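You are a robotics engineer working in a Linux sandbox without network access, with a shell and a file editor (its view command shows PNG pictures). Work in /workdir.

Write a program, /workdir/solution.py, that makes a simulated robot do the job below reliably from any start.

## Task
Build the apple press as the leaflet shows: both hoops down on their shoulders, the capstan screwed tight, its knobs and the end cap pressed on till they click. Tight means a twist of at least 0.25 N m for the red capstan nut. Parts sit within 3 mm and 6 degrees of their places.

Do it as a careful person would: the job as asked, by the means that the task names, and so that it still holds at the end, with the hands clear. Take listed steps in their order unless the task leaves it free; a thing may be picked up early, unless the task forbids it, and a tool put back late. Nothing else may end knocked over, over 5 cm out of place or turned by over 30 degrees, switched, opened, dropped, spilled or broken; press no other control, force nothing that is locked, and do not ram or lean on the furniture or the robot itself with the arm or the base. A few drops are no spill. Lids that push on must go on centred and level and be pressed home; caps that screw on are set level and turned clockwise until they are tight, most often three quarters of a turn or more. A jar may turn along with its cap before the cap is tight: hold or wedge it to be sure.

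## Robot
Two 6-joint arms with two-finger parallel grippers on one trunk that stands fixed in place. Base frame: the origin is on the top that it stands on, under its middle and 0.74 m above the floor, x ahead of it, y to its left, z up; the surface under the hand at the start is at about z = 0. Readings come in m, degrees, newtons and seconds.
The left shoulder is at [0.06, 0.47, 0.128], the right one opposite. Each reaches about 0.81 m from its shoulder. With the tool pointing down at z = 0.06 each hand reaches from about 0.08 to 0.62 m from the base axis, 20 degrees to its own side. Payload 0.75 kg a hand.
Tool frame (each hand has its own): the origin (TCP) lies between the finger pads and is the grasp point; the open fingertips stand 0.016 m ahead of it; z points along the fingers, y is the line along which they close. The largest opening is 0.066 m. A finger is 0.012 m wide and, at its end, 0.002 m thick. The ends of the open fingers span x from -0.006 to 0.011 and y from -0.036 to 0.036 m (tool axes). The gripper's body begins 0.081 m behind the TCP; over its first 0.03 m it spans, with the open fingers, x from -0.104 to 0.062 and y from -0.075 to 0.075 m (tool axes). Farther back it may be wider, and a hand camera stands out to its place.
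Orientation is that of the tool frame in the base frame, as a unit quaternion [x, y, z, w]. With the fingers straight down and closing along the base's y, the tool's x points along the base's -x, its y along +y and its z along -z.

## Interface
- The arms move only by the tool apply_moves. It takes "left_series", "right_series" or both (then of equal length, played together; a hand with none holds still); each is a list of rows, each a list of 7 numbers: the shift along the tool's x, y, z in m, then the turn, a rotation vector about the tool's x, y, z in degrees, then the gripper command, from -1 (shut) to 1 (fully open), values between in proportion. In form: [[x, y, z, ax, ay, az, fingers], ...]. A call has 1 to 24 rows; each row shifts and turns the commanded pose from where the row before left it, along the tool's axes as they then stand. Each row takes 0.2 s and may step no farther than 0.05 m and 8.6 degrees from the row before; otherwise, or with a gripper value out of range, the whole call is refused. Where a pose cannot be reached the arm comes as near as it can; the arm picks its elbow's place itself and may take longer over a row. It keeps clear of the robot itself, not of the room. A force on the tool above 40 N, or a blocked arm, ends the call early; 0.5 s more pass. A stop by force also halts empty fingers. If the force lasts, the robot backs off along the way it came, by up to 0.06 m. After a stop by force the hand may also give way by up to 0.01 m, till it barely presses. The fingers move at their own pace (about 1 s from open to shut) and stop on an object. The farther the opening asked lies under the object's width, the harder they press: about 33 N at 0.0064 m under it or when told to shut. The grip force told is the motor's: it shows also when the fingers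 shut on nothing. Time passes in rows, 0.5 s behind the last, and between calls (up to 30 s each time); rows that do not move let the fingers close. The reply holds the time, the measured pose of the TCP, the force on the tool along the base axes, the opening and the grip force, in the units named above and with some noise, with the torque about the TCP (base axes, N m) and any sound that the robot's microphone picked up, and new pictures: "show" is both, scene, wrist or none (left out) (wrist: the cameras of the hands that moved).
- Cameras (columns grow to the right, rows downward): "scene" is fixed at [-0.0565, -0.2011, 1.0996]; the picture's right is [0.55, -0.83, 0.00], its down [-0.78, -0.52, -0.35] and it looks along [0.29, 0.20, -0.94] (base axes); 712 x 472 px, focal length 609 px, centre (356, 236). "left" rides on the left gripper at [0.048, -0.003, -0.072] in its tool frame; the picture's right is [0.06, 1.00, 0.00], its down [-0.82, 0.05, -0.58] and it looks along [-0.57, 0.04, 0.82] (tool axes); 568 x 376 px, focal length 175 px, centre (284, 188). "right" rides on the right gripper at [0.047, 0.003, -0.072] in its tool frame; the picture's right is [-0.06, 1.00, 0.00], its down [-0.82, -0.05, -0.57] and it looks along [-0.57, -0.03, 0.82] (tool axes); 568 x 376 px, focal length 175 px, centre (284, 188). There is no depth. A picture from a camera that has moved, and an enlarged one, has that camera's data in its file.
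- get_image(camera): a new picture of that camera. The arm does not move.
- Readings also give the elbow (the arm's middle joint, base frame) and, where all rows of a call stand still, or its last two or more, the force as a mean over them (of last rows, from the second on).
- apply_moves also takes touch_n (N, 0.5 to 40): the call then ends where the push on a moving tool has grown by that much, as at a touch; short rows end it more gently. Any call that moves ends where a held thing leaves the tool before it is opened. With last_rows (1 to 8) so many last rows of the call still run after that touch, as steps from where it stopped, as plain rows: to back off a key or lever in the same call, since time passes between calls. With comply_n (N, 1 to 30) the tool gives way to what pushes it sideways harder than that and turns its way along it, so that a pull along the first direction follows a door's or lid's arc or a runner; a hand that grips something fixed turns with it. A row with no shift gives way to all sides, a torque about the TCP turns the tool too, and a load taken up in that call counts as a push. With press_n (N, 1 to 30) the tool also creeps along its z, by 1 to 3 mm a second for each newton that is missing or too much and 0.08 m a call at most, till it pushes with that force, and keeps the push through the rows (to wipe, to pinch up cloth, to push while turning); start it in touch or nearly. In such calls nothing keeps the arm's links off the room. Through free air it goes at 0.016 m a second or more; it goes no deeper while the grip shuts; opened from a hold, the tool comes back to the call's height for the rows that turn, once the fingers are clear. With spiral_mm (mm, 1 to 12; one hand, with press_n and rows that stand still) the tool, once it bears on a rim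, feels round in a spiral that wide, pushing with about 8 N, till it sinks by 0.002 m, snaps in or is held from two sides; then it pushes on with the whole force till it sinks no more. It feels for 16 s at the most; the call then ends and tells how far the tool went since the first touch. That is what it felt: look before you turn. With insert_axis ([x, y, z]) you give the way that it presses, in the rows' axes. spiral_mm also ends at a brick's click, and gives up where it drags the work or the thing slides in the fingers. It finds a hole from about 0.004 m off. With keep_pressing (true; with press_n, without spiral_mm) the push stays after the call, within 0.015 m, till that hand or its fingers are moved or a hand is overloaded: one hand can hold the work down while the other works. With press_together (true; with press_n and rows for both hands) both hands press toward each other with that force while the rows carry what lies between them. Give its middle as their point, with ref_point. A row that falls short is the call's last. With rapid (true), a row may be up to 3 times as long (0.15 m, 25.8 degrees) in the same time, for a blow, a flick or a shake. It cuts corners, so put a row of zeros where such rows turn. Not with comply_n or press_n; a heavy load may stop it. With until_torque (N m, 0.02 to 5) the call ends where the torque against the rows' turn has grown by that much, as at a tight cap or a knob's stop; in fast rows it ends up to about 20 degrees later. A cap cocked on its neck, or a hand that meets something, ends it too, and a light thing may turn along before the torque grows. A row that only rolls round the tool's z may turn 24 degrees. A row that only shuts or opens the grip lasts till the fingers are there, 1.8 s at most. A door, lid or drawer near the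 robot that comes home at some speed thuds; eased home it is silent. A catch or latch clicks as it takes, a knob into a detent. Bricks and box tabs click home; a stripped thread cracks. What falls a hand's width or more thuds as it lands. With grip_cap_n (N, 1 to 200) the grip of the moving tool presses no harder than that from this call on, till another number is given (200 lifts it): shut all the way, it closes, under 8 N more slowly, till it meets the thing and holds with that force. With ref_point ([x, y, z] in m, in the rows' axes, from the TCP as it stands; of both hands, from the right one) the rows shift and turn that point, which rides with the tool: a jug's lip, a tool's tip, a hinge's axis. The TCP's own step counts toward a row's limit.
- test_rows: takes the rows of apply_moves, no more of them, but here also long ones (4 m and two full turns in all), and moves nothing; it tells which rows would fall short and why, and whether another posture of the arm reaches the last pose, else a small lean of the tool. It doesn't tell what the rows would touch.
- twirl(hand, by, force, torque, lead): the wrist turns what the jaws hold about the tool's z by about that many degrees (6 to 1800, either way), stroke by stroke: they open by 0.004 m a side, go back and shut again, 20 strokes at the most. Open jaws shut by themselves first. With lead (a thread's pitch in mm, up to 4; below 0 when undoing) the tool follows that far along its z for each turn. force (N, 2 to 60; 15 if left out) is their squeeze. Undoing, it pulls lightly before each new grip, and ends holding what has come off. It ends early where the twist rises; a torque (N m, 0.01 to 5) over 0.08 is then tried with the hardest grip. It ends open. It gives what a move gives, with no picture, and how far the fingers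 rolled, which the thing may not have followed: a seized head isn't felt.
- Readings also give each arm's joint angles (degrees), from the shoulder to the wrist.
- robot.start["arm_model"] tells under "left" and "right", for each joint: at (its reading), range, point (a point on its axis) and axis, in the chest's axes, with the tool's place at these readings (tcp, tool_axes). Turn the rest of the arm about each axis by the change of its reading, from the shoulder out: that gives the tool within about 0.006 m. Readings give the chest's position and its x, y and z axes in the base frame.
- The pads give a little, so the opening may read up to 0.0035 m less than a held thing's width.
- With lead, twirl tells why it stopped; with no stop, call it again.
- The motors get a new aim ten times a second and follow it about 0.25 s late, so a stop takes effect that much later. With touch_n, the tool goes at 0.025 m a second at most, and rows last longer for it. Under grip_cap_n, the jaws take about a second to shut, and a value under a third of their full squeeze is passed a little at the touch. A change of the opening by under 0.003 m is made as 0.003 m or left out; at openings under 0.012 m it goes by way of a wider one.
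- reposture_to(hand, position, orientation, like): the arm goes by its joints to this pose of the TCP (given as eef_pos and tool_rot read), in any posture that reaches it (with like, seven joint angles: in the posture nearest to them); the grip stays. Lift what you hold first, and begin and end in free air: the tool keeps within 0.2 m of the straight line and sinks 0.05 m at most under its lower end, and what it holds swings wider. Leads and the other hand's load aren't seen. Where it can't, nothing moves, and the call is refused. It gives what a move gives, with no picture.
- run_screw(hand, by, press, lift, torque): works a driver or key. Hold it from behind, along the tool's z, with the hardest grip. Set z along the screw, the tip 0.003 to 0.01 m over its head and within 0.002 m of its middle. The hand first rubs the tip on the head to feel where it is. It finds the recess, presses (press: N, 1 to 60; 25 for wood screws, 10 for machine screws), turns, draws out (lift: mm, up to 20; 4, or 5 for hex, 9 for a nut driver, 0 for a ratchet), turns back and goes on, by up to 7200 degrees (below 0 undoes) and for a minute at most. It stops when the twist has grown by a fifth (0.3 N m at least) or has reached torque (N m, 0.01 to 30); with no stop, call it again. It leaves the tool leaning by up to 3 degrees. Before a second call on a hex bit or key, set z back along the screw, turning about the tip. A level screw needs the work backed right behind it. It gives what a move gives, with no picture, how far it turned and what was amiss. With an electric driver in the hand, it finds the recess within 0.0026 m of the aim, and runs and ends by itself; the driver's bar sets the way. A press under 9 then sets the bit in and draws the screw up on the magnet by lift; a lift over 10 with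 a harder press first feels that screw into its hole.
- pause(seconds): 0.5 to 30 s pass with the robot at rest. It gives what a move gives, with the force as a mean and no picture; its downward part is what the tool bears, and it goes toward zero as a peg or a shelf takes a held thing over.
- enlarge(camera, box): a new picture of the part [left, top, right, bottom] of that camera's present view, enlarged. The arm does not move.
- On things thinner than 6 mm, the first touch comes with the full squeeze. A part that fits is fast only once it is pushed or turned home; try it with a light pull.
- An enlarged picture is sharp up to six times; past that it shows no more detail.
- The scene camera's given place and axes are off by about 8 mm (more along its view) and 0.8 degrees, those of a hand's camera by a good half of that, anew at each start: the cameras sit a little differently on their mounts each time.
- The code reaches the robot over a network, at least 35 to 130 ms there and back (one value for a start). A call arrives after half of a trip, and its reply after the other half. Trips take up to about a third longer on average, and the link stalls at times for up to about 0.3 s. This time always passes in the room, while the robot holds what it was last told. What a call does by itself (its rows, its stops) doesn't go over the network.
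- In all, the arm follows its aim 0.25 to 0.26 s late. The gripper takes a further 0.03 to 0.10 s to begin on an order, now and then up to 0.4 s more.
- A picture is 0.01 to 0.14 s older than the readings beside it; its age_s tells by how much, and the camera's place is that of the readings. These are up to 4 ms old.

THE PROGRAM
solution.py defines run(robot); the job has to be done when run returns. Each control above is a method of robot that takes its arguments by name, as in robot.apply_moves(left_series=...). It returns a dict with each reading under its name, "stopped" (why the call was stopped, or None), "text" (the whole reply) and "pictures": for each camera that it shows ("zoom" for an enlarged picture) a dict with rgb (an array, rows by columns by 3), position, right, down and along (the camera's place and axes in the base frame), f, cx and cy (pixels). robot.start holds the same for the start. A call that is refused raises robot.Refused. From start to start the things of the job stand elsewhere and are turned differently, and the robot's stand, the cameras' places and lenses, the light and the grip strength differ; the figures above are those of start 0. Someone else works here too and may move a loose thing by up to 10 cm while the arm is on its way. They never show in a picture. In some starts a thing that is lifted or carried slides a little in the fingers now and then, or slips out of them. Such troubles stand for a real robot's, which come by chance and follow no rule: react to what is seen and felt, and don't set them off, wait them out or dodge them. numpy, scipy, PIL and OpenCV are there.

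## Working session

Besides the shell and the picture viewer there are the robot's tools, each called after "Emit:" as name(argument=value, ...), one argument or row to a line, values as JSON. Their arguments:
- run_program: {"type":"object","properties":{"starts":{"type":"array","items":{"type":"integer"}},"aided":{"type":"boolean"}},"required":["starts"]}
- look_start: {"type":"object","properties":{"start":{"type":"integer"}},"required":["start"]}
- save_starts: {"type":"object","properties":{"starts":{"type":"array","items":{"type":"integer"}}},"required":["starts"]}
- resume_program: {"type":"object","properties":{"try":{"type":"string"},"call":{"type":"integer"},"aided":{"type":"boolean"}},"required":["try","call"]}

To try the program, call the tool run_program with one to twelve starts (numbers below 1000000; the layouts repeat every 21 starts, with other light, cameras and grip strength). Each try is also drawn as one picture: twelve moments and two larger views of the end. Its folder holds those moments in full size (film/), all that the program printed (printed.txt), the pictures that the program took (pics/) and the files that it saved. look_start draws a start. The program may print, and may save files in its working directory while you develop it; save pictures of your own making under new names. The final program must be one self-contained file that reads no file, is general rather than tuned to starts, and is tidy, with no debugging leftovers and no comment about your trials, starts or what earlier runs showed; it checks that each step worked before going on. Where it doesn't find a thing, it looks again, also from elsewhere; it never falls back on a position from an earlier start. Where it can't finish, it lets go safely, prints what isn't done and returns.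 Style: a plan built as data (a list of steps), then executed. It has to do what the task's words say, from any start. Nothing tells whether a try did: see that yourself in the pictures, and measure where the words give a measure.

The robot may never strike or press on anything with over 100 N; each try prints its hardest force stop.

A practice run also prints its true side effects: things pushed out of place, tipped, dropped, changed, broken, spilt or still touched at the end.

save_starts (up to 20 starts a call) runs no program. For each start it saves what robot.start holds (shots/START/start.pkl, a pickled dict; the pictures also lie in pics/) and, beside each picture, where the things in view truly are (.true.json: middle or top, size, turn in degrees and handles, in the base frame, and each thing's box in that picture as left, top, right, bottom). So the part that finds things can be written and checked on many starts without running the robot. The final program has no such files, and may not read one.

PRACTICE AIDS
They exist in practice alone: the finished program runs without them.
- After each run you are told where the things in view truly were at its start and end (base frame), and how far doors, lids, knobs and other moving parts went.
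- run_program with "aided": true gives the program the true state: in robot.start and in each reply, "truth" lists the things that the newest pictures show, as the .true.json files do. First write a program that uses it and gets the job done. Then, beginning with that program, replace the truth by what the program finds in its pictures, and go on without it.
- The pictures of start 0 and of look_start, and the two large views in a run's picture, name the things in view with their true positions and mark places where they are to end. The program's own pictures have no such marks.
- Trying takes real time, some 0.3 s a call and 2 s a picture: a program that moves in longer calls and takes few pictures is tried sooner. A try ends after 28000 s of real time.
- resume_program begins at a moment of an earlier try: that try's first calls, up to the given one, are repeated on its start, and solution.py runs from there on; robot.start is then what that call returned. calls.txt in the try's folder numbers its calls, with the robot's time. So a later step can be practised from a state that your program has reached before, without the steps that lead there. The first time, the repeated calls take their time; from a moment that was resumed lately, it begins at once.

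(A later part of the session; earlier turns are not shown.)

Emit:
run_program(
  starts=[0,1,2,3,4,5,6,7,8,9,10,11],
  aided=true,
)

```text
start 0: the program ran to its end; ended at 1138 s after 1248 calls; force stops 0; side effects: none; picture: runs/032_start0/film.png
truly, at the start (base frame, m): red press pan middle [0.336, -0.022, 0.086], turned -89.0 degrees; oak stave middle [0.291, 0.377, 0.049], turned -13.0 degrees; oak stave middle [0.496, 0.286, 0.049], turned 32.0 degrees; oak stave middle [0.088, 0.23, 0.049], turned -15.0 degrees; oak stave middle [0.067, 0.296, 0.049], turned -106.0 degrees; oak stave middle [0.506, 0.059, 0.049], turned -46.0 degrees; oak stave middle [0.443, 0.221, 0.049], turned 20.0 degrees; oak stave middle [0.437, 0.367, 0.049], turned -173.0 degrees; oak stave middle [0.089, 0.177, 0.049], turned 21.0 degrees; steel drain plate middle [0.392, -0.188, 0.009], turned -73.0 degrees; black hoop middle [0.193, -0.344, 0.009], turned -8.0 degrees; silver hoop middle [0.601, 0.279, 0.007], turned 1.0 degrees; wooden press plate middle [0.164, 0.034, 0.014], turned -90.0 degrees; round beech block middle [0.399, 0.153, 0.014], turned -130.0 degrees; round beech block middle [0.52, 0.153, 0.014], turned 174.0 degrees; brass thrust washer middle [0.316, -0.403, 0.005], turned -103.0 degrees
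truly, at the end (base frame, m): red press pan middle [0.336, -0.022, 0.086], turned -89.0 degrees; oak stave middle [0.346, 0.034, 0.075], turned 1.0 degrees; oak stave middle [0.496, 0.286, 0.049], turned 32.0 degrees; oak stave middle [0.348, -0.078, 0.075], turned -179.0 degrees; oak stave middle [0.402, -0.021, 0.075], turned -89.0 degrees; oak stave middle [0.307, 0.017, 0.075], turned 46.0 degrees; oak stave middle [0.308, -0.062, 0.075], turned 136.0 degrees; oak stave middle [0.291, -0.022, 0.075], turned 90.0 degrees; oak stave middle [0.387, -0.06, 0.075], turned -134.0 degrees; steel drain plate middle [0.346, -0.022, 0.035], turned -63.0 degrees; black hoop middle [0.193, -0.344, 0.009], turned -8.0 degrees; silver hoop middle [0.601, 0.279, 0.007], turned 1.0 degrees; wooden press plate middle [0.164, 0.034, 0.014], turned -90.0 degrees; round beech block middle [0.399, 0.153, 0.014], turned -130.0 degrees; round beech block middle [0.52, 0.153, 0.014], turned 174.0 degrees; brass thrust washer middle [0.316, -0.403, 0.005], turned -103.0 degrees
393 stave 8: the stave was never where it had been seen
535 stave 8: the stave was never where it had been seen
677 stave 8: the stave was never where it had been seen
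819 stave 8: the stave was never where it had been seen
961 stave 8: the stave was never where it had been seen
1103 stave 8: the stave was never where it had been seen
1245 stave 8: the stave was never where it had been seen
1248 EXC Trouble('gave up at the stave 8')

start 1: the program ran to its end; ended at 1263 s after 900 calls; force stops 0; side effects: none; picture: runs/032_start1/film.png
truly, at the start (base frame, m): red press pan middle [0.345, -0.04, 0.086], turned -90.0 degrees; oak stave middle [0.548, 0.325, 0.049], turned -148.0 degrees; oak stave middle [0.364, 0.126, 0.049], turned -125.0 degrees; oak stave middle [0.121, 0.12, 0.049], turned 62.0 degrees; oak stave middle [0.45, -0.113, 0.016], turned 159.0 degrees; oak stave middle [0.354, 0.409, 0.049], turned -1.0 degrees; oak stave middle [0.261, 0.237, 0.057], turned -122.0 degrees; oak stave middle [0.158, -0.114, 0.049], turned -174.0 degrees; oak stave middle [0.125, 0.266, 0.049], turned 2.0 degrees; steel drain plate middle [0.147, -0.208, 0.009], turned 159.0 degrees; black hoop middle [0.292, -0.431, 0.009], turned -42.0 degrees; silver hoop middle [0.407, 0.243, 0.007], turned -97.0 degrees; wooden press plate middle [0.401, -0.207, 0.014], turned -87.0 degrees; round beech block middle [0.051, 0.132, 0.014], turned -35.0 degrees; round beech block middle [0.522, -0.004, 0.014], turned -178.0 degrees; brass thrust washer middle [0.51, -0.078, 0.005], turned -17.0 degrees
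truly, at the end (base frame, m): red press pan middle [0.345, -0.04, 0.086], turned -90.0 degrees; oak stave middle [0.299, -0.04, 0.075], turned 90.0 degrees; oak stave middle [0.394, -0.079, 0.075], turned -135.0 degrees; oak stave middle [0.316, -0.001, 0.075], turned 45.0 degrees; oak stave middle [0.394, 0.0, 0.075], turned -45.0 degrees; oak stave middle [0.355, 0.016, 0.075], turned 0.0 degrees; oak stave middle [0.41, -0.04, 0.075], turned -89.0 degrees; oak stave middle [0.355, -0.095, 0.075], turned 180.0 degrees; oak stave middle [0.316, -0.079, 0.075], turned 135.0 degrees; steel drain plate middle [0.355, -0.039, 0.035], turned 152.0 degrees; black hoop middle [0.355, -0.04, 0.067], turned 48.0 degrees; silver hoop middle [0.354, -0.04, 0.107], turned -180.0 degrees; wooden press plate middle [0.355, -0.039, 0.058], turned -98.0 degrees; round beech block middle [0.355, -0.04, 0.086], turned -95.0 degrees; round beech block middle [0.355, -0.04, 0.114], turned -163.0 degrees; brass thrust washer middle [0.355, -0.041, 0.133], turned -12.0 degrees
466 black hoop: the black hoop was never where it had been seen
629 black hoop: the black hoop was never where it had been seen
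900 capstan: there is no free way
900 capstan: there is no free way
900 capstan: there is no free way
900 capstan: there is no free way
900 capstan: there is no free way
900 capstan: there is no free way
900 capstan: there is no free way
900 EXC Trouble('there is no free way')

start 2: the program ran to its end; ended at 1450 s after 804 calls; force stops 0; side effects: none; picture: runs/032_start2/film.png
truly, at the start (base frame, m): red press pan middle [0.345, 0.06, 0.086], turned -90.0 degrees; oak stave middle [0.341, 0.466, 0.049], turned -132.0 degrees; oak stave middle [0.423, 0.41, 0.049], turned 31.0 degrees; oak stave middle [0.522, 0.177, 0.049], turned -155.0 degrees; oak stave middle [0.191, 0.078, 0.049], turned -27.0 degrees; oak stave middle [0.061, 0.222, 0.049], turned 118.0 degrees; oak stave middle [0.09, 0.0, 0.049], turned 117.0 degrees; oak stave middle [0.357, 0.342, 0.049], turned -179.0 degrees; steel drain plate middle [0.217, -0.116, 0.009], turned -72.0 degrees; black hoop middle [0.307, -0.354, 0.009], turned -143.0 degrees; silver hoop middle [0.46, 0.279, 0.007], turned 83.0 degrees; wooden press plate middle [0.375, -0.191, 0.014], turned 109.0 degrees; round beech block middle [0.141, 0.177, 0.014], turned 33.0 degrees; round beech block middle [0.517, 0.002, 0.014], turned -174.0 degrees; brass thrust washer middle [0.333, -0.073, 0.005], turned -32.0 degrees; red capstan nut middle [0.491, -0.287, 0.016], turned 73.0 degrees
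truly, at the end (base frame, m): red press pan middle [0.345, 0.06, 0.086], turned -90.0 degrees; oak stave middle [0.394, 0.099, 0.075], turned -45.0 degrees; oak stave middle [0.41, 0.06, 0.075], turned -90.0 degrees; oak stave middle [0.316, 0.021, 0.075], turned 135.0 degrees; oak stave middle [0.394, 0.021, 0.075], turned -135.0 degrees; oak stave middle [0.355, 0.004, 0.075], turned 180.0 degrees; oak stave middle [0.355, 0.115, 0.075], turned 0.0 degrees; oak stave middle [0.316, 0.099, 0.075], turned 45.0 degrees; oak stave middle [0.3, 0.06, 0.075], turned 90.0 degrees; steel drain plate middle [0.355, 0.06, 0.035], turned -58.0 degrees; black hoop middle [0.356, 0.06, 0.067], turned 173.0 degrees; silver hoop middle [0.355, 0.059, 0.107], turned 83.0 degrees; wooden press plate middle [0.355, 0.06, 0.058], turned -142.0 degrees; round beech block middle [0.355, 0.06, 0.086], turned 81.0 degrees; round beech block middle [0.355, 0.061, 0.114], turned -147.0 degrees; brass thrust washer middle [0.354, 0.06, 0.132], turned -62.0 degrees
620 capstan: the fingers did not get round the capstan
649 capstan: the fingers did not get round the capstan
801 BUILT

start 3: the program ran to its end; ended at 2862 s after 1713 calls; force stops 0; side effects: none; picture: runs/032_start3/film.png
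truly, at the start (base frame, m): red press pan middle [0.353, 0.02, 0.086], turned -87.0 degrees; oak stave middle [0.449, 0.16, 0.049], turned -39.0 degrees; oak stave middle [0.206, 0.086, 0.049], turned 49.0 degrees; oak stave middle [0.134, 0.113, 0.049], turned -152.0 degrees; oak stave middle [0.141, -0.143, 0.049], turned -85.0 degrees; oak stave middle [0.498, 0.203, 0.049], turned 85.0 degrees; oak stave middle [0.46, 0.26, 0.049], turned -93.0 degrees; oak stave middle [0.069, 0.149, 0.049], turned 82.0 degrees; oak stave middle [0.404, 0.27, 0.049], turned -77.0 degrees; steel drain plate middle [0.113, -0.017, 0.009], turned 20.0 degrees; black hoop middle [0.213, -0.32, 0.009], turned 162.0 degrees; silver hoop middle [0.445, 0.399, 0.007], turned -40.0 degrees; wooden press plate middle [0.435, -0.139, 0.014], turned -85.0 degrees; round beech block middle [0.37, 0.165, 0.014], turned -81.0 degrees; round beech block middle [0.504, 0.043, 0.014], turned -82.0 degrees; brass thrust washer middle [0.142, -0.2, 0.005], turned 88.0 degrees
truly, at the end (base frame, m): red press pan middle [0.353, 0.02, 0.086], turned -88.0 degrees; oak stave middle [0.4, 0.061, 0.075], turned -43.0 degrees; oak stave middle [0.308, 0.018, 0.075], turned 92.0 degrees; oak stave middle [0.404, -0.017, 0.075], turned -133.0 degrees; oak stave middle [0.365, -0.035, 0.075], turned -178.0 degrees; oak stave middle [0.326, -0.02, 0.075], turned 137.0 degrees; oak stave middle [0.418, 0.022, 0.075], turned -88.0 degrees; oak stave middle [0.322, 0.058, 0.075], turned 47.0 degrees; oak stave middle [0.361, 0.076, 0.075], turned 2.0 degrees; steel drain plate middle [0.363, 0.02, 0.035], turned 50.0 degrees; black hoop middle [0.363, 0.021, 0.067], turned 137.0 degrees; silver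 hoop middle [0.364, 0.021, 0.107], turned -65.0 degrees; wooden press plate middle [0.362, 0.02, 0.058], turned -97.0 degrees; round beech block middle [0.364, 0.02, 0.086], turned -66.0 degrees; round beech block middle [0.362, 0.021, 0.114], turned -39.0 degrees; brass thrust washer middle [0.363, 0.02, 0.132], turned 135.0 degrees
520 capstan: the capstan does not show on the spindle
701 capstan: the capstan does not show on the spindle
725 capstan: the capstan does not show on the spindle
972 end cap: the end cap was never where it had been seen
1097 end cap: the end cap was never where it had been seen
1218 end cap: the end cap was never where it had been seen
1341 end cap: the end cap was never where it had been seen
1463 end cap: the end cap was never where it had been seen
1586 end cap: the end cap was never where it had been seen
1710 end cap: the end cap was never where it had been seen
1713 EXC Trouble('gave up at the end cap')

start 4: the program ran to its end; ended at 1431 s after 727 calls; force stops 0; side effects: none; picture: runs/032_start4/film.png
truly, at the start (base frame, m): red press pan middle [0.345, 0.01, 0.086], turned -90.0 degrees; oak stave middle [0.022, 0.102, 0.049], turned -141.0 degrees; oak stave middle [0.436, 0.432, 0.049], turned 138.0 degrees; oak stave middle [0.15, -0.025, 0.049], turned 89.0 degrees; oak stave middle [0.206, 0.067, 0.049], turned 64.0 degrees; oak stave middle [0.115, 0.072, 0.049], turned 31.0 degrees; oak stave middle [0.435, 0.196, 0.049], turned -164.0 degrees; oak stave middle [0.219, 0.383, 0.049], turned 170.0 degrees; oak stave middle [0.109, 0.123, 0.049], turned -141.0 degrees; steel drain plate middle [0.435, -0.23, 0.009], turned -96.0 degrees; black hoop middle [0.163, -0.301, 0.009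], turned 145.0 degrees; silver hoop middle [0.427, 0.301, 0.007], turned -92.0 degrees; wooden press plate middle [0.312, -0.159, 0.014], turned 3.0 degrees; round beech block middle [0.343, 0.442, 0.014], turned 85.0 degrees; round beech block middle [0.493, -0.052, 0.014], turned -20.0 degrees; brass thrust washer middle [0.491, 0.2, 0.005], turned -7.0 degrees
truly, at the end (base frame, m): red press pan middle [0.344, 0.011, 0.086], turned -91.0 degrees; oak stave middle [0.355, 0.066, 0.075], turned -1.0 degrees; oak stave middle [0.315, -0.028, 0.075], turned 134.0 degrees; oak stave middle [0.316, 0.05, 0.075], turned 45.0 degrees; oak stave middle [0.354, -0.045, 0.075], turned 179.0 degrees; oak stave middle [0.394, 0.049, 0.075], turned -46.0 degrees; oak stave middle [0.41, 0.01, 0.075], turned -91.0 degrees; oak stave middle [0.299, 0.011, 0.075], turned 89.0 degrees; oak stave middle [0.393, -0.029, 0.075], turned -136.0 degrees; steel drain plate middle [0.354, 0.011, 0.035], turned -37.0 degrees; black hoop middle [0.355, 0.011, 0.067], turned -174.0 degrees; silver hoop middle [0.354, 0.011, 0.107], turned -121.0 degrees; wooden press plate middle [0.354, 0.01, 0.058], turned 33.0 degrees; round beech block middle [0.355, 0.011, 0.114], turned 22.0 degrees; round beech block middle [0.354, 0.01, 0.086], turned -32.0 degrees; brass thrust washer middle [0.355, 0.011, 0.132], turned -65.0 degrees
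724 BUILT

start 5: the program ran to its end; ended at 1909 s after 1139 calls; force stops 0; side effects: none; picture: runs/032_start5/film.png
truly, at the start (base frame, m): red press pan middle [0.351, 0.061, 0.086], turned -91.0 degrees; oak stave middle [0.458, 0.472, 0.049], turned 52.0 degrees; oak stave middle [0.219, 0.27, 0.057], turned -90.0 degrees; oak stave middle [0.133, 0.265, 0.049], turned -114.0 degrees; oak stave middle [0.268, 0.495, 0.049], turned -50.0 degrees; oak stave middle [0.415, 0.219, 0.049], turned -7.0 degrees; oak stave middle [0.36, 0.201, 0.049], turned -160.0 degrees; oak stave middle [0.349, 0.485, 0.049], turned 44.0 degrees; steel drain plate middle [0.136, -0.069, 0.009], turned -33.0 degrees; black hoop middle [0.226, -0.354, 0.009], turned -92.0 degrees; silver hoop middle [0.428, 0.347, 0.007], turned -92.0 degrees; wooden press plate middle [0.27, -0.166, 0.014], turned 86.0 degrees; round beech block middle [0.033, 0.305, 0.014], turned 45.0 degrees; round beech block middle [0.495, 0.161, 0.014], turned -94.0 degrees; brass thrust washer middle [0.478, -0.119, 0.005], turned -126.0 degrees; red capstan nut middle [0.501, -0.22, 0.016], turned -109.0 degrees
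truly, at the end (base frame, m): red press pan middle [0.351, 0.061, 0.086], turned -91.0 degrees; oak stave middle [0.4, 0.022, 0.075], turned -136.0 degrees; oak stave middle [0.322, 0.023, 0.075], turned 134.0 degrees; oak stave middle [0.322, 0.101, 0.075], turned 44.0 degrees; oak stave middle [0.417, 0.06, 0.075], turned -91.0 degrees; oak stave middle [0.306, 0.062, 0.075], turned 89.0 degrees; oak stave middle [0.362, 0.117, 0.075], turned -1.0 degrees; oak stave middle [0.36, 0.005, 0.075], turned 179.0 degrees; oak stave middle [0.401, 0.1, 0.075], turned -46.0 degrees; steel drain plate middle [0.361, 0.061, 0.035], turned -17.0 degrees; black hoop middle [0.362, 0.061, 0.067], turned -140.0 degrees; silver hoop middle [0.361, 0.06, 0.107], turned -150.0 degrees; wooden press plate middle [0.361, 0.061, 0.058], turned 113.0 degrees; round beech block middle [0.361, 0.061, 0.114], turned 59.0 degrees; round beech block middle [0.361, 0.062, 0.086], turned -144.0 degrees; brass thrust washer middle [0.361, 0.061, 0.132], turned -97.0 degrees
666 unclear end cap 0.2463580106183238 [ 0. -0.  0.]
687 unclear end cap 0.2625678909698058 [ 0. -0.  0.]
707 unclear end cap 0.3047184116460448 [ 0.   -0.    0.01]
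724 end cap: the end cap did not click
746 unclear end cap 0.2601134797764714 [ 0. -0.  0.]
764 unclear end cap 0.23873099229260197 [ 0. -0.  0.]
784 unclear end cap 0.29030242001354023 [ 0. -0.  0.]
801 end cap: the end cap did not click
823 unclear end cap 0.3047434572918835 [-0.    0.    0.02]
843 unclear end cap 0.28560454396133506 [0. 0. 0.]
861 unclear end cap 0.2825931067559763 [ 0. -0.  0.]
871 end cap: the end cap did not click
893 unclear end cap 0.3057100610387041 [-0.    0.    0.03]
912 unclear end cap 0.2677319518100668 [0. 0. 0.]
927 unclear end cap 0.3232188648722443 [ 0. -0.  0.]
942 end cap: the end cap did not click
964 unclear end cap 0.28479850129934475 [0. 0. 0.]
982 unclear end cap 0.8032295777272261 [ 0.   -0.    0.05]
1002 unclear end cap 0.3005868553135802 [0.   0.   0.02]
1019 end cap: the end cap did not click
1041 unclear end cap 0.2648056450167087 [0. 0. 0.]
1051 unclear end cap 0.6854648824596531 [ 0.   -0.    0.02]
1064 unclear end cap 0.32689537538834484 [ 0.   -0.    0.04]
1080 end cap: the end cap did not click
1102 unclear end cap 0.30352975538995874 [ 0.   -0.    0.02]
1115 unclear end cap 0.34328668786755356 [-0.    0.    0.04]
1136 end cap: the end cap did not click
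1139 EXC Trouble('gave up at the end cap')

start 6: the program ran to its end; ended at 1579 s after 847 calls; force stops 0; side effects: none; picture: runs/032_start6/film.png
truly, at the start (base frame, m): red press pan middle [0.245, -0.04, 0.086], turned -90.0 degrees; oak stave middle [-0.051, 0.302, 0.049], turned -18.0 degrees; oak stave middle [0.04, 0.267, 0.049], turned -88.0 degrees; oak stave middle [0.056, 0.176, 0.049], turned -70.0 degrees; oak stave middle [0.263, 0.12, 0.049], turned -153.0 degrees; oak stave middle [0.308, 0.174, 0.049], turned 66.0 degrees; oak stave middle [0.153, 0.254, 0.057], turned -72.0 degrees; oak stave middle [0.406, 0.058, 0.049], turned 126.0 degrees; oak stave middle [0.409, -0.113, 0.049], turned -97.0 degrees; steel drain plate middle [0.145, -0.208, 0.009], turned -86.0 degrees; black hoop middle [0.265, -0.355, 0.009], turned 67.0 degrees; silver hoop middle [0.44, 0.287, 0.007], turned 37.0 degrees; wooden press plate middle [0.3, -0.204, 0.014], turned -86.0 degrees; round beech block middle [0.212, 0.349, 0.014], turned 116.0 degrees; round beech block middle [0.338, 0.101, 0.014], turned 140.0 degrees; brass thrust washer middle [0.1, -0.109, 0.005], turned 82.0 degrees
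truly, at the end (base frame, m): red press pan middle [0.245, -0.04, 0.086], turned -90.0 degrees; oak stave middle [0.199, -0.04, 0.075], turned 90.0 degrees; oak stave middle [0.31, -0.04, 0.075], turned -90.0 degrees; oak stave middle [0.255, -0.096, 0.075], turned 180.0 degrees; oak stave middle [0.294, -0.001, 0.075], turned -45.0 degrees; oak stave middle [0.216, -0.079, 0.075], turned 135.0 degrees; oak stave middle [0.256, 0.015, 0.075], turned 0.0 degrees; oak stave middle [0.216, 0.0, 0.075], turned 45.0 degrees; oak stave middle [0.294, -0.079, 0.075], turned -135.0 degrees; steel drain plate middle [0.255, -0.04, 0.035], turned -120.0 degrees; black hoop middle [0.255, -0.04, 0.067], turned 67.0 degrees; silver hoop middle [0.254, -0.04, 0.107], turned -8.0 degrees; wooden press plate middle [0.255, -0.04, 0.058], turned -71.0 degrees; round beech block middle [0.255, -0.041, 0.114], turned 117.0 degrees; round beech block middle [0.255, -0.04, 0.086], turned 125.0 degrees; brass thrust washer middle [0.255, -0.041, 0.132], turned 58.0 degrees
145 drain plate: the drain plate did not go in
472 lower block: the block slipped out of the fingers
844 BUILT

start 7: the program ran to its end; ended at 1181 s after 1411 calls; force stops 0; side effects: none; picture: runs/032_start7/film.png
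truly, at the start (base frame, m): red press pan middle [0.357, -0.041, 0.086], turned -91.0 degrees; oak stave middle [0.158, 0.172, 0.049], turned -149.0 degrees; oak stave middle [0.114, 0.245, 0.049], turned 86.0 degrees; oak stave middle [0.137, -0.069, 0.049], turned 171.0 degrees; oak stave middle [0.069, 0.287, 0.049], turned 1.0 degrees; oak stave middle [0.424, 0.134, 0.049], turned -76.0 degrees; oak stave middle [0.007, 0.102, 0.049], turned 80.0 degrees; oak stave middle [0.17, 0.237, 0.049], turned 178.0 degrees; oak stave middle [0.213, -0.05, 0.049], turned -140.0 degrees; steel drain plate middle [0.123, 0.091, 0.009], turned -3.0 degrees; black hoop middle [0.271, -0.44, 0.009], turned 125.0 degrees; silver hoop middle [0.525, 0.258, 0.007], turned -2.0 degrees; wooden press plate middle [0.347, -0.229, 0.014], turned -88.0 degrees; round beech block middle [0.356, 0.14, 0.014], turned -79.0 degrees; round beech block middle [0.505, 0.106, 0.014], turned 136.0 degrees; brass thrust washer middle [0.201, -0.244, 0.005], turned 128.0 degrees
truly, at the end (base frame, m): red press pan middle [0.357, -0.041, 0.086], turned -91.0 degrees; oak stave middle [0.368, 0.014, 0.075], turned -1.0 degrees; oak stave middle [0.33, -0.001, 0.075], turned 44.0 degrees; oak stave middle [0.406, -0.081, 0.075], turned -136.0 degrees; oak stave middle [0.408, -0.003, 0.075], turned -46.0 degrees; oak stave middle [0.423, -0.042, 0.075], turned -91.0 degrees; oak stave middle [0.312, -0.04, 0.075], turned 89.0 degrees; oak stave middle [0.328, -0.079, 0.075], turned 134.0 degrees; oak stave middle [0.367, -0.097, 0.075], turned 179.0 degrees; steel drain plate middle [0.367, -0.041, 0.035], turned -3.0 degrees; black hoop middle [0.271, -0.44, 0.009], turned 125.0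 degrees; silver hoop middle [0.525, 0.258, 0.007], turned -2.0 degrees; wooden press plate middle [0.347, -0.229, 0.014], turned -88.0 degrees; round beech block middle [0.356, 0.14, 0.014], turned -79.0 degrees; round beech block middle [0.505, 0.106, 0.014], turned 136.0 degrees; brass thrust washer middle [0.201, -0.244, 0.005], turned 128.0 degrees
430 black hoop: the black hoop was never where it had been seen
593 black hoop: the black hoop was never where it had been seen
756 black hoop: the black hoop was never where it had been seen
919 black hoop: the black hoop was never where it had been seen
1082 black hoop: the black hoop was never where it had been seen
1245 black hoop: the black hoop was never where it had been seen
1408 black hoop: the black hoop was never where it had been seen
1411 EXC Trouble('gave up at the black hoop')

start 8: the program ran to its end; ended at 289 s after 148 calls; force stops 0; side effects: ap drain is still touched; picture: runs/032_start8/film.png
truly, at the start (base frame, m): red press pan middle [0.354, -0.038, 0.086], turned -87.0 degrees; oak stave middle [0.093, 0.292, 0.049], turned 178.0 degrees; oak stave middle [0.504, 0.085, 0.049], turned -107.0 degrees; oak stave middle [0.128, 0.025, 0.049], turned 130.0 degrees; oak stave middle [0.161, 0.169, 0.049], turned 5.0 degrees; oak stave middle [0.042, 0.17, 0.049], turned -79.0 degrees; oak stave middle [0.522, -0.024, 0.049], turned 68.0 degrees; oak stave middle [0.291, 0.17, 0.057], turned -90.0 degrees; oak stave middle [0.083, 0.239, 0.049], turned 52.0 degrees; steel drain plate middle [0.477, -0.256, 0.009], turned 93.0 degrees; black hoop middle [0.352, -0.376, 0.009], turned -89.0 degrees; silver hoop middle [0.471, 0.3, 0.007], turned -96.0 degrees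; wooden press plate middle [0.333, -0.244, 0.014], turned -81.0 degrees; round beech block middle [0.418, 0.109, 0.014], turned 100.0 degrees; round beech block middle [0.516, 0.185, 0.014], turned -94.0 degrees; brass thrust washer middle [0.183, -0.128, 0.005], turned -69.0 degrees
truly, at the end (base frame, m): red press pan middle [0.354, -0.038, 0.086], turned -87.0 degrees; oak stave middle [0.093, 0.292, 0.049], turned 178.0 degrees; oak stave middle [0.504, 0.085, 0.049], turned -107.0 degrees; oak stave middle [0.128, 0.025, 0.049], turned 130.0 degrees; oak stave middle [0.161, 0.169, 0.049], turned 5.0 degrees; oak stave middle [0.042, 0.17, 0.049], turned -79.0 degrees; oak stave middle [0.522, -0.024, 0.049], turned 68.0 degrees; oak stave middle [0.291, 0.17, 0.057], turned -90.0 degrees; oak stave middle [0.083, 0.239, 0.049], turned 52.0 degrees; steel drain plate middle [0.476, -0.257, 0.219], turned 94.0 degrees; black hoop middle [0.352, -0.376, 0.009], turned -89.0 degrees; silver hoop middle [0.471, 0.3, 0.007], turned -96.0 degrees; wooden press plate middle [0.333, -0.244, 0.014], turned -81.0 degrees; round beech block middle [0.418, 0.109, 0.014], turned 100.0 degrees; round beech block middle [0.516, 0.185, 0.014], turned -94.0 degrees; brass thrust washer middle [0.183, -0.128, 0.005], turned -69.0 degrees
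144 drain plate: there is no free way
145 drain plate: there is no place to put the drain plate down
146 drain plate: there is no place to put the drain plate down
147 drain plate: there is no place to put the drain plate down
148 drain plate: there is no place to put the drain plate down
148 drain plate: there is no place to put the drain plate down
148 drain plate: there is no place to put the drain plate down
148 EXC Trouble('there is no place to put the drain plate down')

start 9: the program ran to its end; ended at 977 s after 516 calls; force stops 0; side effects: none; picture: runs/032_start9/film.png
truly, at the start (base frame, m): red press pan middle [0.346, 0.075, 0.086], turned -88.0 degrees; oak stave middle [0.099, 0.149, 0.049], turned -129.0 degrees; oak stave middle [0.194, -0.003, 0.049], turned -161.0 degrees; oak stave middle [0.057, 0.229, 0.049], turned 162.0 degrees; oak stave middle [0.156, 0.242, 0.049], turned 4.0 degrees; oak stave middle [0.152, 0.111, 0.049], turned 164.0 degrees; oak stave middle [0.441, 0.25, 0.049], turned 71.0 degrees; oak stave middle [0.37, 0.404, 0.049], turned 56.0 degrees; oak stave middle [0.213, 0.079, 0.049], turned 83.0 degrees; steel drain plate middle [0.174, -0.113, 0.009], turned -71.0 degrees; black hoop middle [0.151, -0.27, 0.009], turned 113.0 degrees; silver hoop middle [0.516, 0.451, 0.007], turned 126.0 degrees; wooden press plate middle [0.468, -0.277, 0.014], turned -59.0 degrees; round beech block middle [0.361, 0.232, 0.014], turned -100.0 degrees; round beech block middle [0.506, 0.244, 0.014], turned 57.0 degrees; brass thrust washer middle [0.42, -0.148, 0.005], turned 61.0 degrees
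truly, at the end (base frame, m): red press pan middle [0.346, 0.075, 0.086], turned -88.0 degrees; oak stave middle [0.396, 0.037, 0.075], turned -133.0 degrees; oak stave middle [0.358, 0.02, 0.075], turned -178.0 degrees; oak stave middle [0.319, 0.035, 0.075], turned 137.0 degrees; oak stave middle [0.411, 0.077, 0.075], turned -88.0 degrees; oak stave middle [0.301, 0.073, 0.075], turned 92.0 degrees; oak stave middle [0.394, 0.116, 0.075], turned -43.0 degrees; oak stave middle [0.355, 0.131, 0.075], turned 2.0 degrees; oak stave middle [0.316, 0.113, 0.075], turned 47.0 degrees; steel drain plate middle [0.357, 0.075, 0.035], turned -44.0 degrees; black hoop middle [0.357, 0.076, 0.067], turned 158.0 degrees; silver hoop middle [0.357, 0.074, 0.107], turned 85.0 degrees; wooden press plate middle [0.357, 0.075, 0.058], turned 26.0 degrees; round beech block middle [0.357, 0.075, 0.114], turned -144.0 degrees; round beech block middle [0.355, 0.075, 0.086], turned 11.0 degrees; brass thrust washer middle [0.356, 0.076, 0.133], turned 134.0 degrees
516 capstan: there is no free way
516 capstan: there is no free way
516 capstan: there is no free way
516 capstan: there is no free way
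516 capstan: there is no free way
516 capstan: there is no free way
516 capstan: there is no free way
516 EXC Trouble('there is no free way')

start 10: the program ran to its end; ended at 1472 s after 802 calls; force stops 0; side effects: none; picture: runs/032_start10/film.png
truly, at the start (base frame, m): red press pan middle [0.406, 0.067, 0.086], turned -99.0 degrees; oak stave middle [0.098, 0.321, 0.049], turned 61.0 degrees; oak stave middle [0.304, 0.477, 0.049], turned 88.0 degrees; oak stave middle [0.503, 0.401, 0.049], turned -22.0 degrees; oak stave middle [0.18, 0.148, 0.049], turned -51.0 degrees; oak stave middle [0.242, 0.423, 0.057], turned -79.0 degrees; oak stave middle [0.242, 0.023, 0.049], turned -130.0 degrees; oak stave middle [0.243, 0.17, 0.049], turned 97.0 degrees; oak stave middle [0.239, 0.102, 0.049], turned -60.0 degrees; steel drain plate middle [0.113, 0.005, 0.009], turned -74.0 degrees; black hoop middle [0.184, -0.304, 0.009], turned -147.0 degrees; silver hoop middle [0.388, 0.305, 0.007], turned -90.0 degrees; wooden press plate middle [0.459, -0.272, 0.014], turned 121.0 degrees; round beech block middle [0.398, -0.099, 0.014], turned -37.0 degrees; round beech block middle [0.505, 0.262, 0.014], turned -87.0 degrees; brass thrust washer middle [0.197, -0.041, 0.005], turned 178.0 degrees
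truly, at the end (base frame, m): red press pan middle [0.406, 0.067, 0.086], turned -99.0 degrees; oak stave middle [0.371, 0.033, 0.075], turned 126.0 degrees; oak stave middle [0.461, 0.097, 0.075], turned -54.0 degrees; oak stave middle [0.384, 0.11, 0.075], turned 36.0 degrees; oak stave middle [0.425, 0.12, 0.075], turned -10.0 degrees; oak stave middle [0.471, 0.056, 0.075], turned -99.0 degrees; oak stave middle [0.448, 0.02, 0.075], turned -145.0 degrees; oak stave middle [0.361, 0.074, 0.075], turned 80.0 degrees; oak stave middle [0.407, 0.01, 0.075], turned 171.0 degrees; steel drain plate middle [0.415, 0.065, 0.035], turned -38.0 degrees; black hoop middle [0.416, 0.064, 0.067], turned 162.0 degrees; silver hoop middle [0.416, 0.064, 0.107], turned -145.0 degrees; wooden press plate middle [0.416, 0.064, 0.058], turned 51.0 degrees; round beech block middle [0.416, 0.065, 0.114], turned -63.0 degrees; round beech block middle [0.417, 0.065, 0.086], turned -142.0 degrees; brass thrust washer middle [0.417, 0.065, 0.132], turned -164.0 degrees
681 unclear knob 0.5118338412035396 [ 0. -0. -0.]
683 first knob: a place is out of reach
799 BUILT

start 11: the program ran to its end; ended at 1093 s after 637 calls; force stops 0; side effects: none; picture: runs/032_start11/film.png
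truly, at the start (base frame, m): red press pan middle [0.345, 0.01, 0.086], turned -90.0 degrees; oak stave middle [0.051, 0.348, 0.049], turned 52.0 degrees; oak stave middle [0.106, 0.013, 0.049], turned 108.0 degrees; oak stave middle [0.143, -0.094, 0.049], turned -8.0 degrees; oak stave middle [0.043, 0.14, 0.049], turned 101.0 degrees; oak stave middle [0.16, 0.206, 0.049], turned 160.0 degrees; oak stave middle [0.509, 0.069, 0.049], turned 52.0 degrees; oak stave middle [0.442, 0.268, 0.049], turned -74.0 degrees; oak stave middle [0.167, -0.029, 0.049], turned -116.0 degrees; steel drain plate middle [0.225, -0.164, 0.009], turned -82.0 degrees; black hoop middle [0.309, -0.311, 0.009], turned -76.0 degrees; silver hoop middle [0.488, 0.389, 0.007], turned -165.0 degrees; wooden press plate middle [0.344, -0.155, 0.014], turned -88.0 degrees; round beech block middle [0.402, 0.161, 0.014], turned 169.0 degrees; round beech block middle [0.45, -0.154, 0.014], turned 167.0 degrees; brass thrust washer middle [0.485, -0.023, 0.005], turned 115.0 degrees
truly, at the end (base frame, m): red press pan middle [0.345, 0.01, 0.086], turned -90.0 degrees; oak stave middle [0.41, 0.01, 0.075], turned -90.0 degrees; oak stave middle [0.316, -0.029, 0.075], turned 135.0 degrees; oak stave middle [0.394, -0.029, 0.075], turned -135.0 degrees; oak stave middle [0.316, 0.049, 0.075], turned 45.0 degrees; oak stave middle [0.355, -0.045, 0.075], turned -180.0 degrees; oak stave middle [0.3, 0.01, 0.075], turned 90.0 degrees; oak stave middle [0.355, 0.065, 0.075], turned 0.0 degrees; oak stave middle [0.394, 0.049, 0.075], turned -45.0 degrees; steel drain plate middle [0.355, 0.01, 0.035], turned -36.0 degrees; black hoop middle [0.355, 0.009, 0.067], turned -91.0 degrees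; silver hoop middle [0.354, 0.009, 0.107], turned 170.0 degrees; wooden press plate middle [0.355, 0.01, 0.058], turned -117.0 degrees; round beech block middle [0.355, 0.009, 0.114], turned 141.0 degrees; round beech block middle [0.354, 0.01, 0.086], turned -162.0 degrees; brass thrust washer middle [0.354, 0.01, 0.133], turned 67.0 degrees
117 stave 1: the stave slipped out of the fingers
249 stave 5: the stave slipped out of the fingers
632 capstan: the fingers did not get round the capstan
637 capstan: there is no free way
637 capstan: there is no free way
637 capstan: there is no free way
637 capstan: there is no free way
637 capstan: there is no free way
637 capstan: there is no free way
637 EXC Trouble('there is no free way')
```

```bash
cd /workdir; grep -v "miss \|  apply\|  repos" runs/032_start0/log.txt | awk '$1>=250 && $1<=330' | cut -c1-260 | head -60
```

```text
255 486s gauge stave 0.73 [-0.35 -0.03  0.37][ 0.21  0.01 -0.03]
258 496s gauge stave 0.56 [-0.08  0.02  0.16][-0.02  0.11 -0.08]
258 496s sight pan 0.70 tool moved [-0.04  0.1  -0.04] [-0.17  0.18  0.  ] thing [ 0.04 -0.1 ] 0.0
259 498s line_up None [33.55  1.24 30.36] tilt [-0.08 -0.05  0.13] drop 0.008 (0.035, 0, 0.005)
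260 500s line_up None [-1.31 -0.87 26.01] tilt [-0.22  0.07 -0.04] drop 0.008 (0.035, 0, 0.005)
261 500s gauge stave 0.54 [-0.02 -0.01 -0.  ][ 0.04  0.01 -0.04]
261 500s sight pan 0.76 tool moved [ 0.78 -0.46  0.33] [ 0.    0.17 -0.  ] thing [-0.19  0.08] -0.2
265 506s line_up None [ 0.06  0.59 20.41] tilt [ 0.16  0.19 -0.17] drop 0.008 (0.035, 0, 0.005)
267 512s feel_in True [-0.07  0.94 11.11] tilt [ 0.06  0.17 -0.01] drop 0.008 (0.035, 0, 0.005)
268 514s insert None [0.54 0.67 8.82] tilt [ 0.07 -0.19 -0.02] drop 0.008 (0.035, 0, 0.005)
271 517s sight pan 0.73 tool moved [-0.21  0.01  0.19] [0.06 0.02 0.01] thing [ 0.09 -0.02] -0.1
271 517s examine stave 0.64 moved [ 0.44  0.33 -0.24][ 0.11 -0.23  0.48] at [-32.6  -33.07  25.76][  -0.22   -0.24 -134.52]
271 517s ===== stave 7 done
271 517s TAKE left stave [500.29 284.09  -0.  ][  0.     0.   121.32] tool z [ 0.43  0.26 -0.87] w 0.011
273 522s review: lost [('stave', [495.0, 292.0, 49.0])] new [] moved [] missing ['silver hoop', 'stave']
291 527s review: lost [] new [('stave', 0.73, [496.0, 290.0, 49.0]), ('silver hoop', 0.56, [601.0, 282.0, 6.0])] moved [0. 4. 3. 0. 0. 2. 0. 3. 7.] missing []
291 527s TAKE left stave [501.19 281.84   0.  ][  0.     0.   121.52] tool z [ 0.43  0.26 -0.87] w 0.011
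293 535s review: lost [('stave', [496.0, 290.0, 49.0]), ('silver hoop', [601.0, 282.0, 6.0])] new [] moved [] missing ['silver hoop', 'stave']
311 540s review: lost [] new [('stave', 0.73, [496.0, 290.0, 49.0]), ('silver hoop', 0.55, [601.0, 282.0, 6.0])] moved [0. 0. 0. 0. 0. 0. 0. 0. 0.] missing []
311 540s TAKE left stave [501.19 281.84   0.  ][  0.     0.   121.49] tool z [ 0.43  0.26 -0.87] w 0.011
313 548s review: lost [('stave', [496.0, 290.0, 49.0]), ('silver hoop', [601.0, 282.0, 6.0])] new [] moved [] missing ['silver hoop', 'stave']
```

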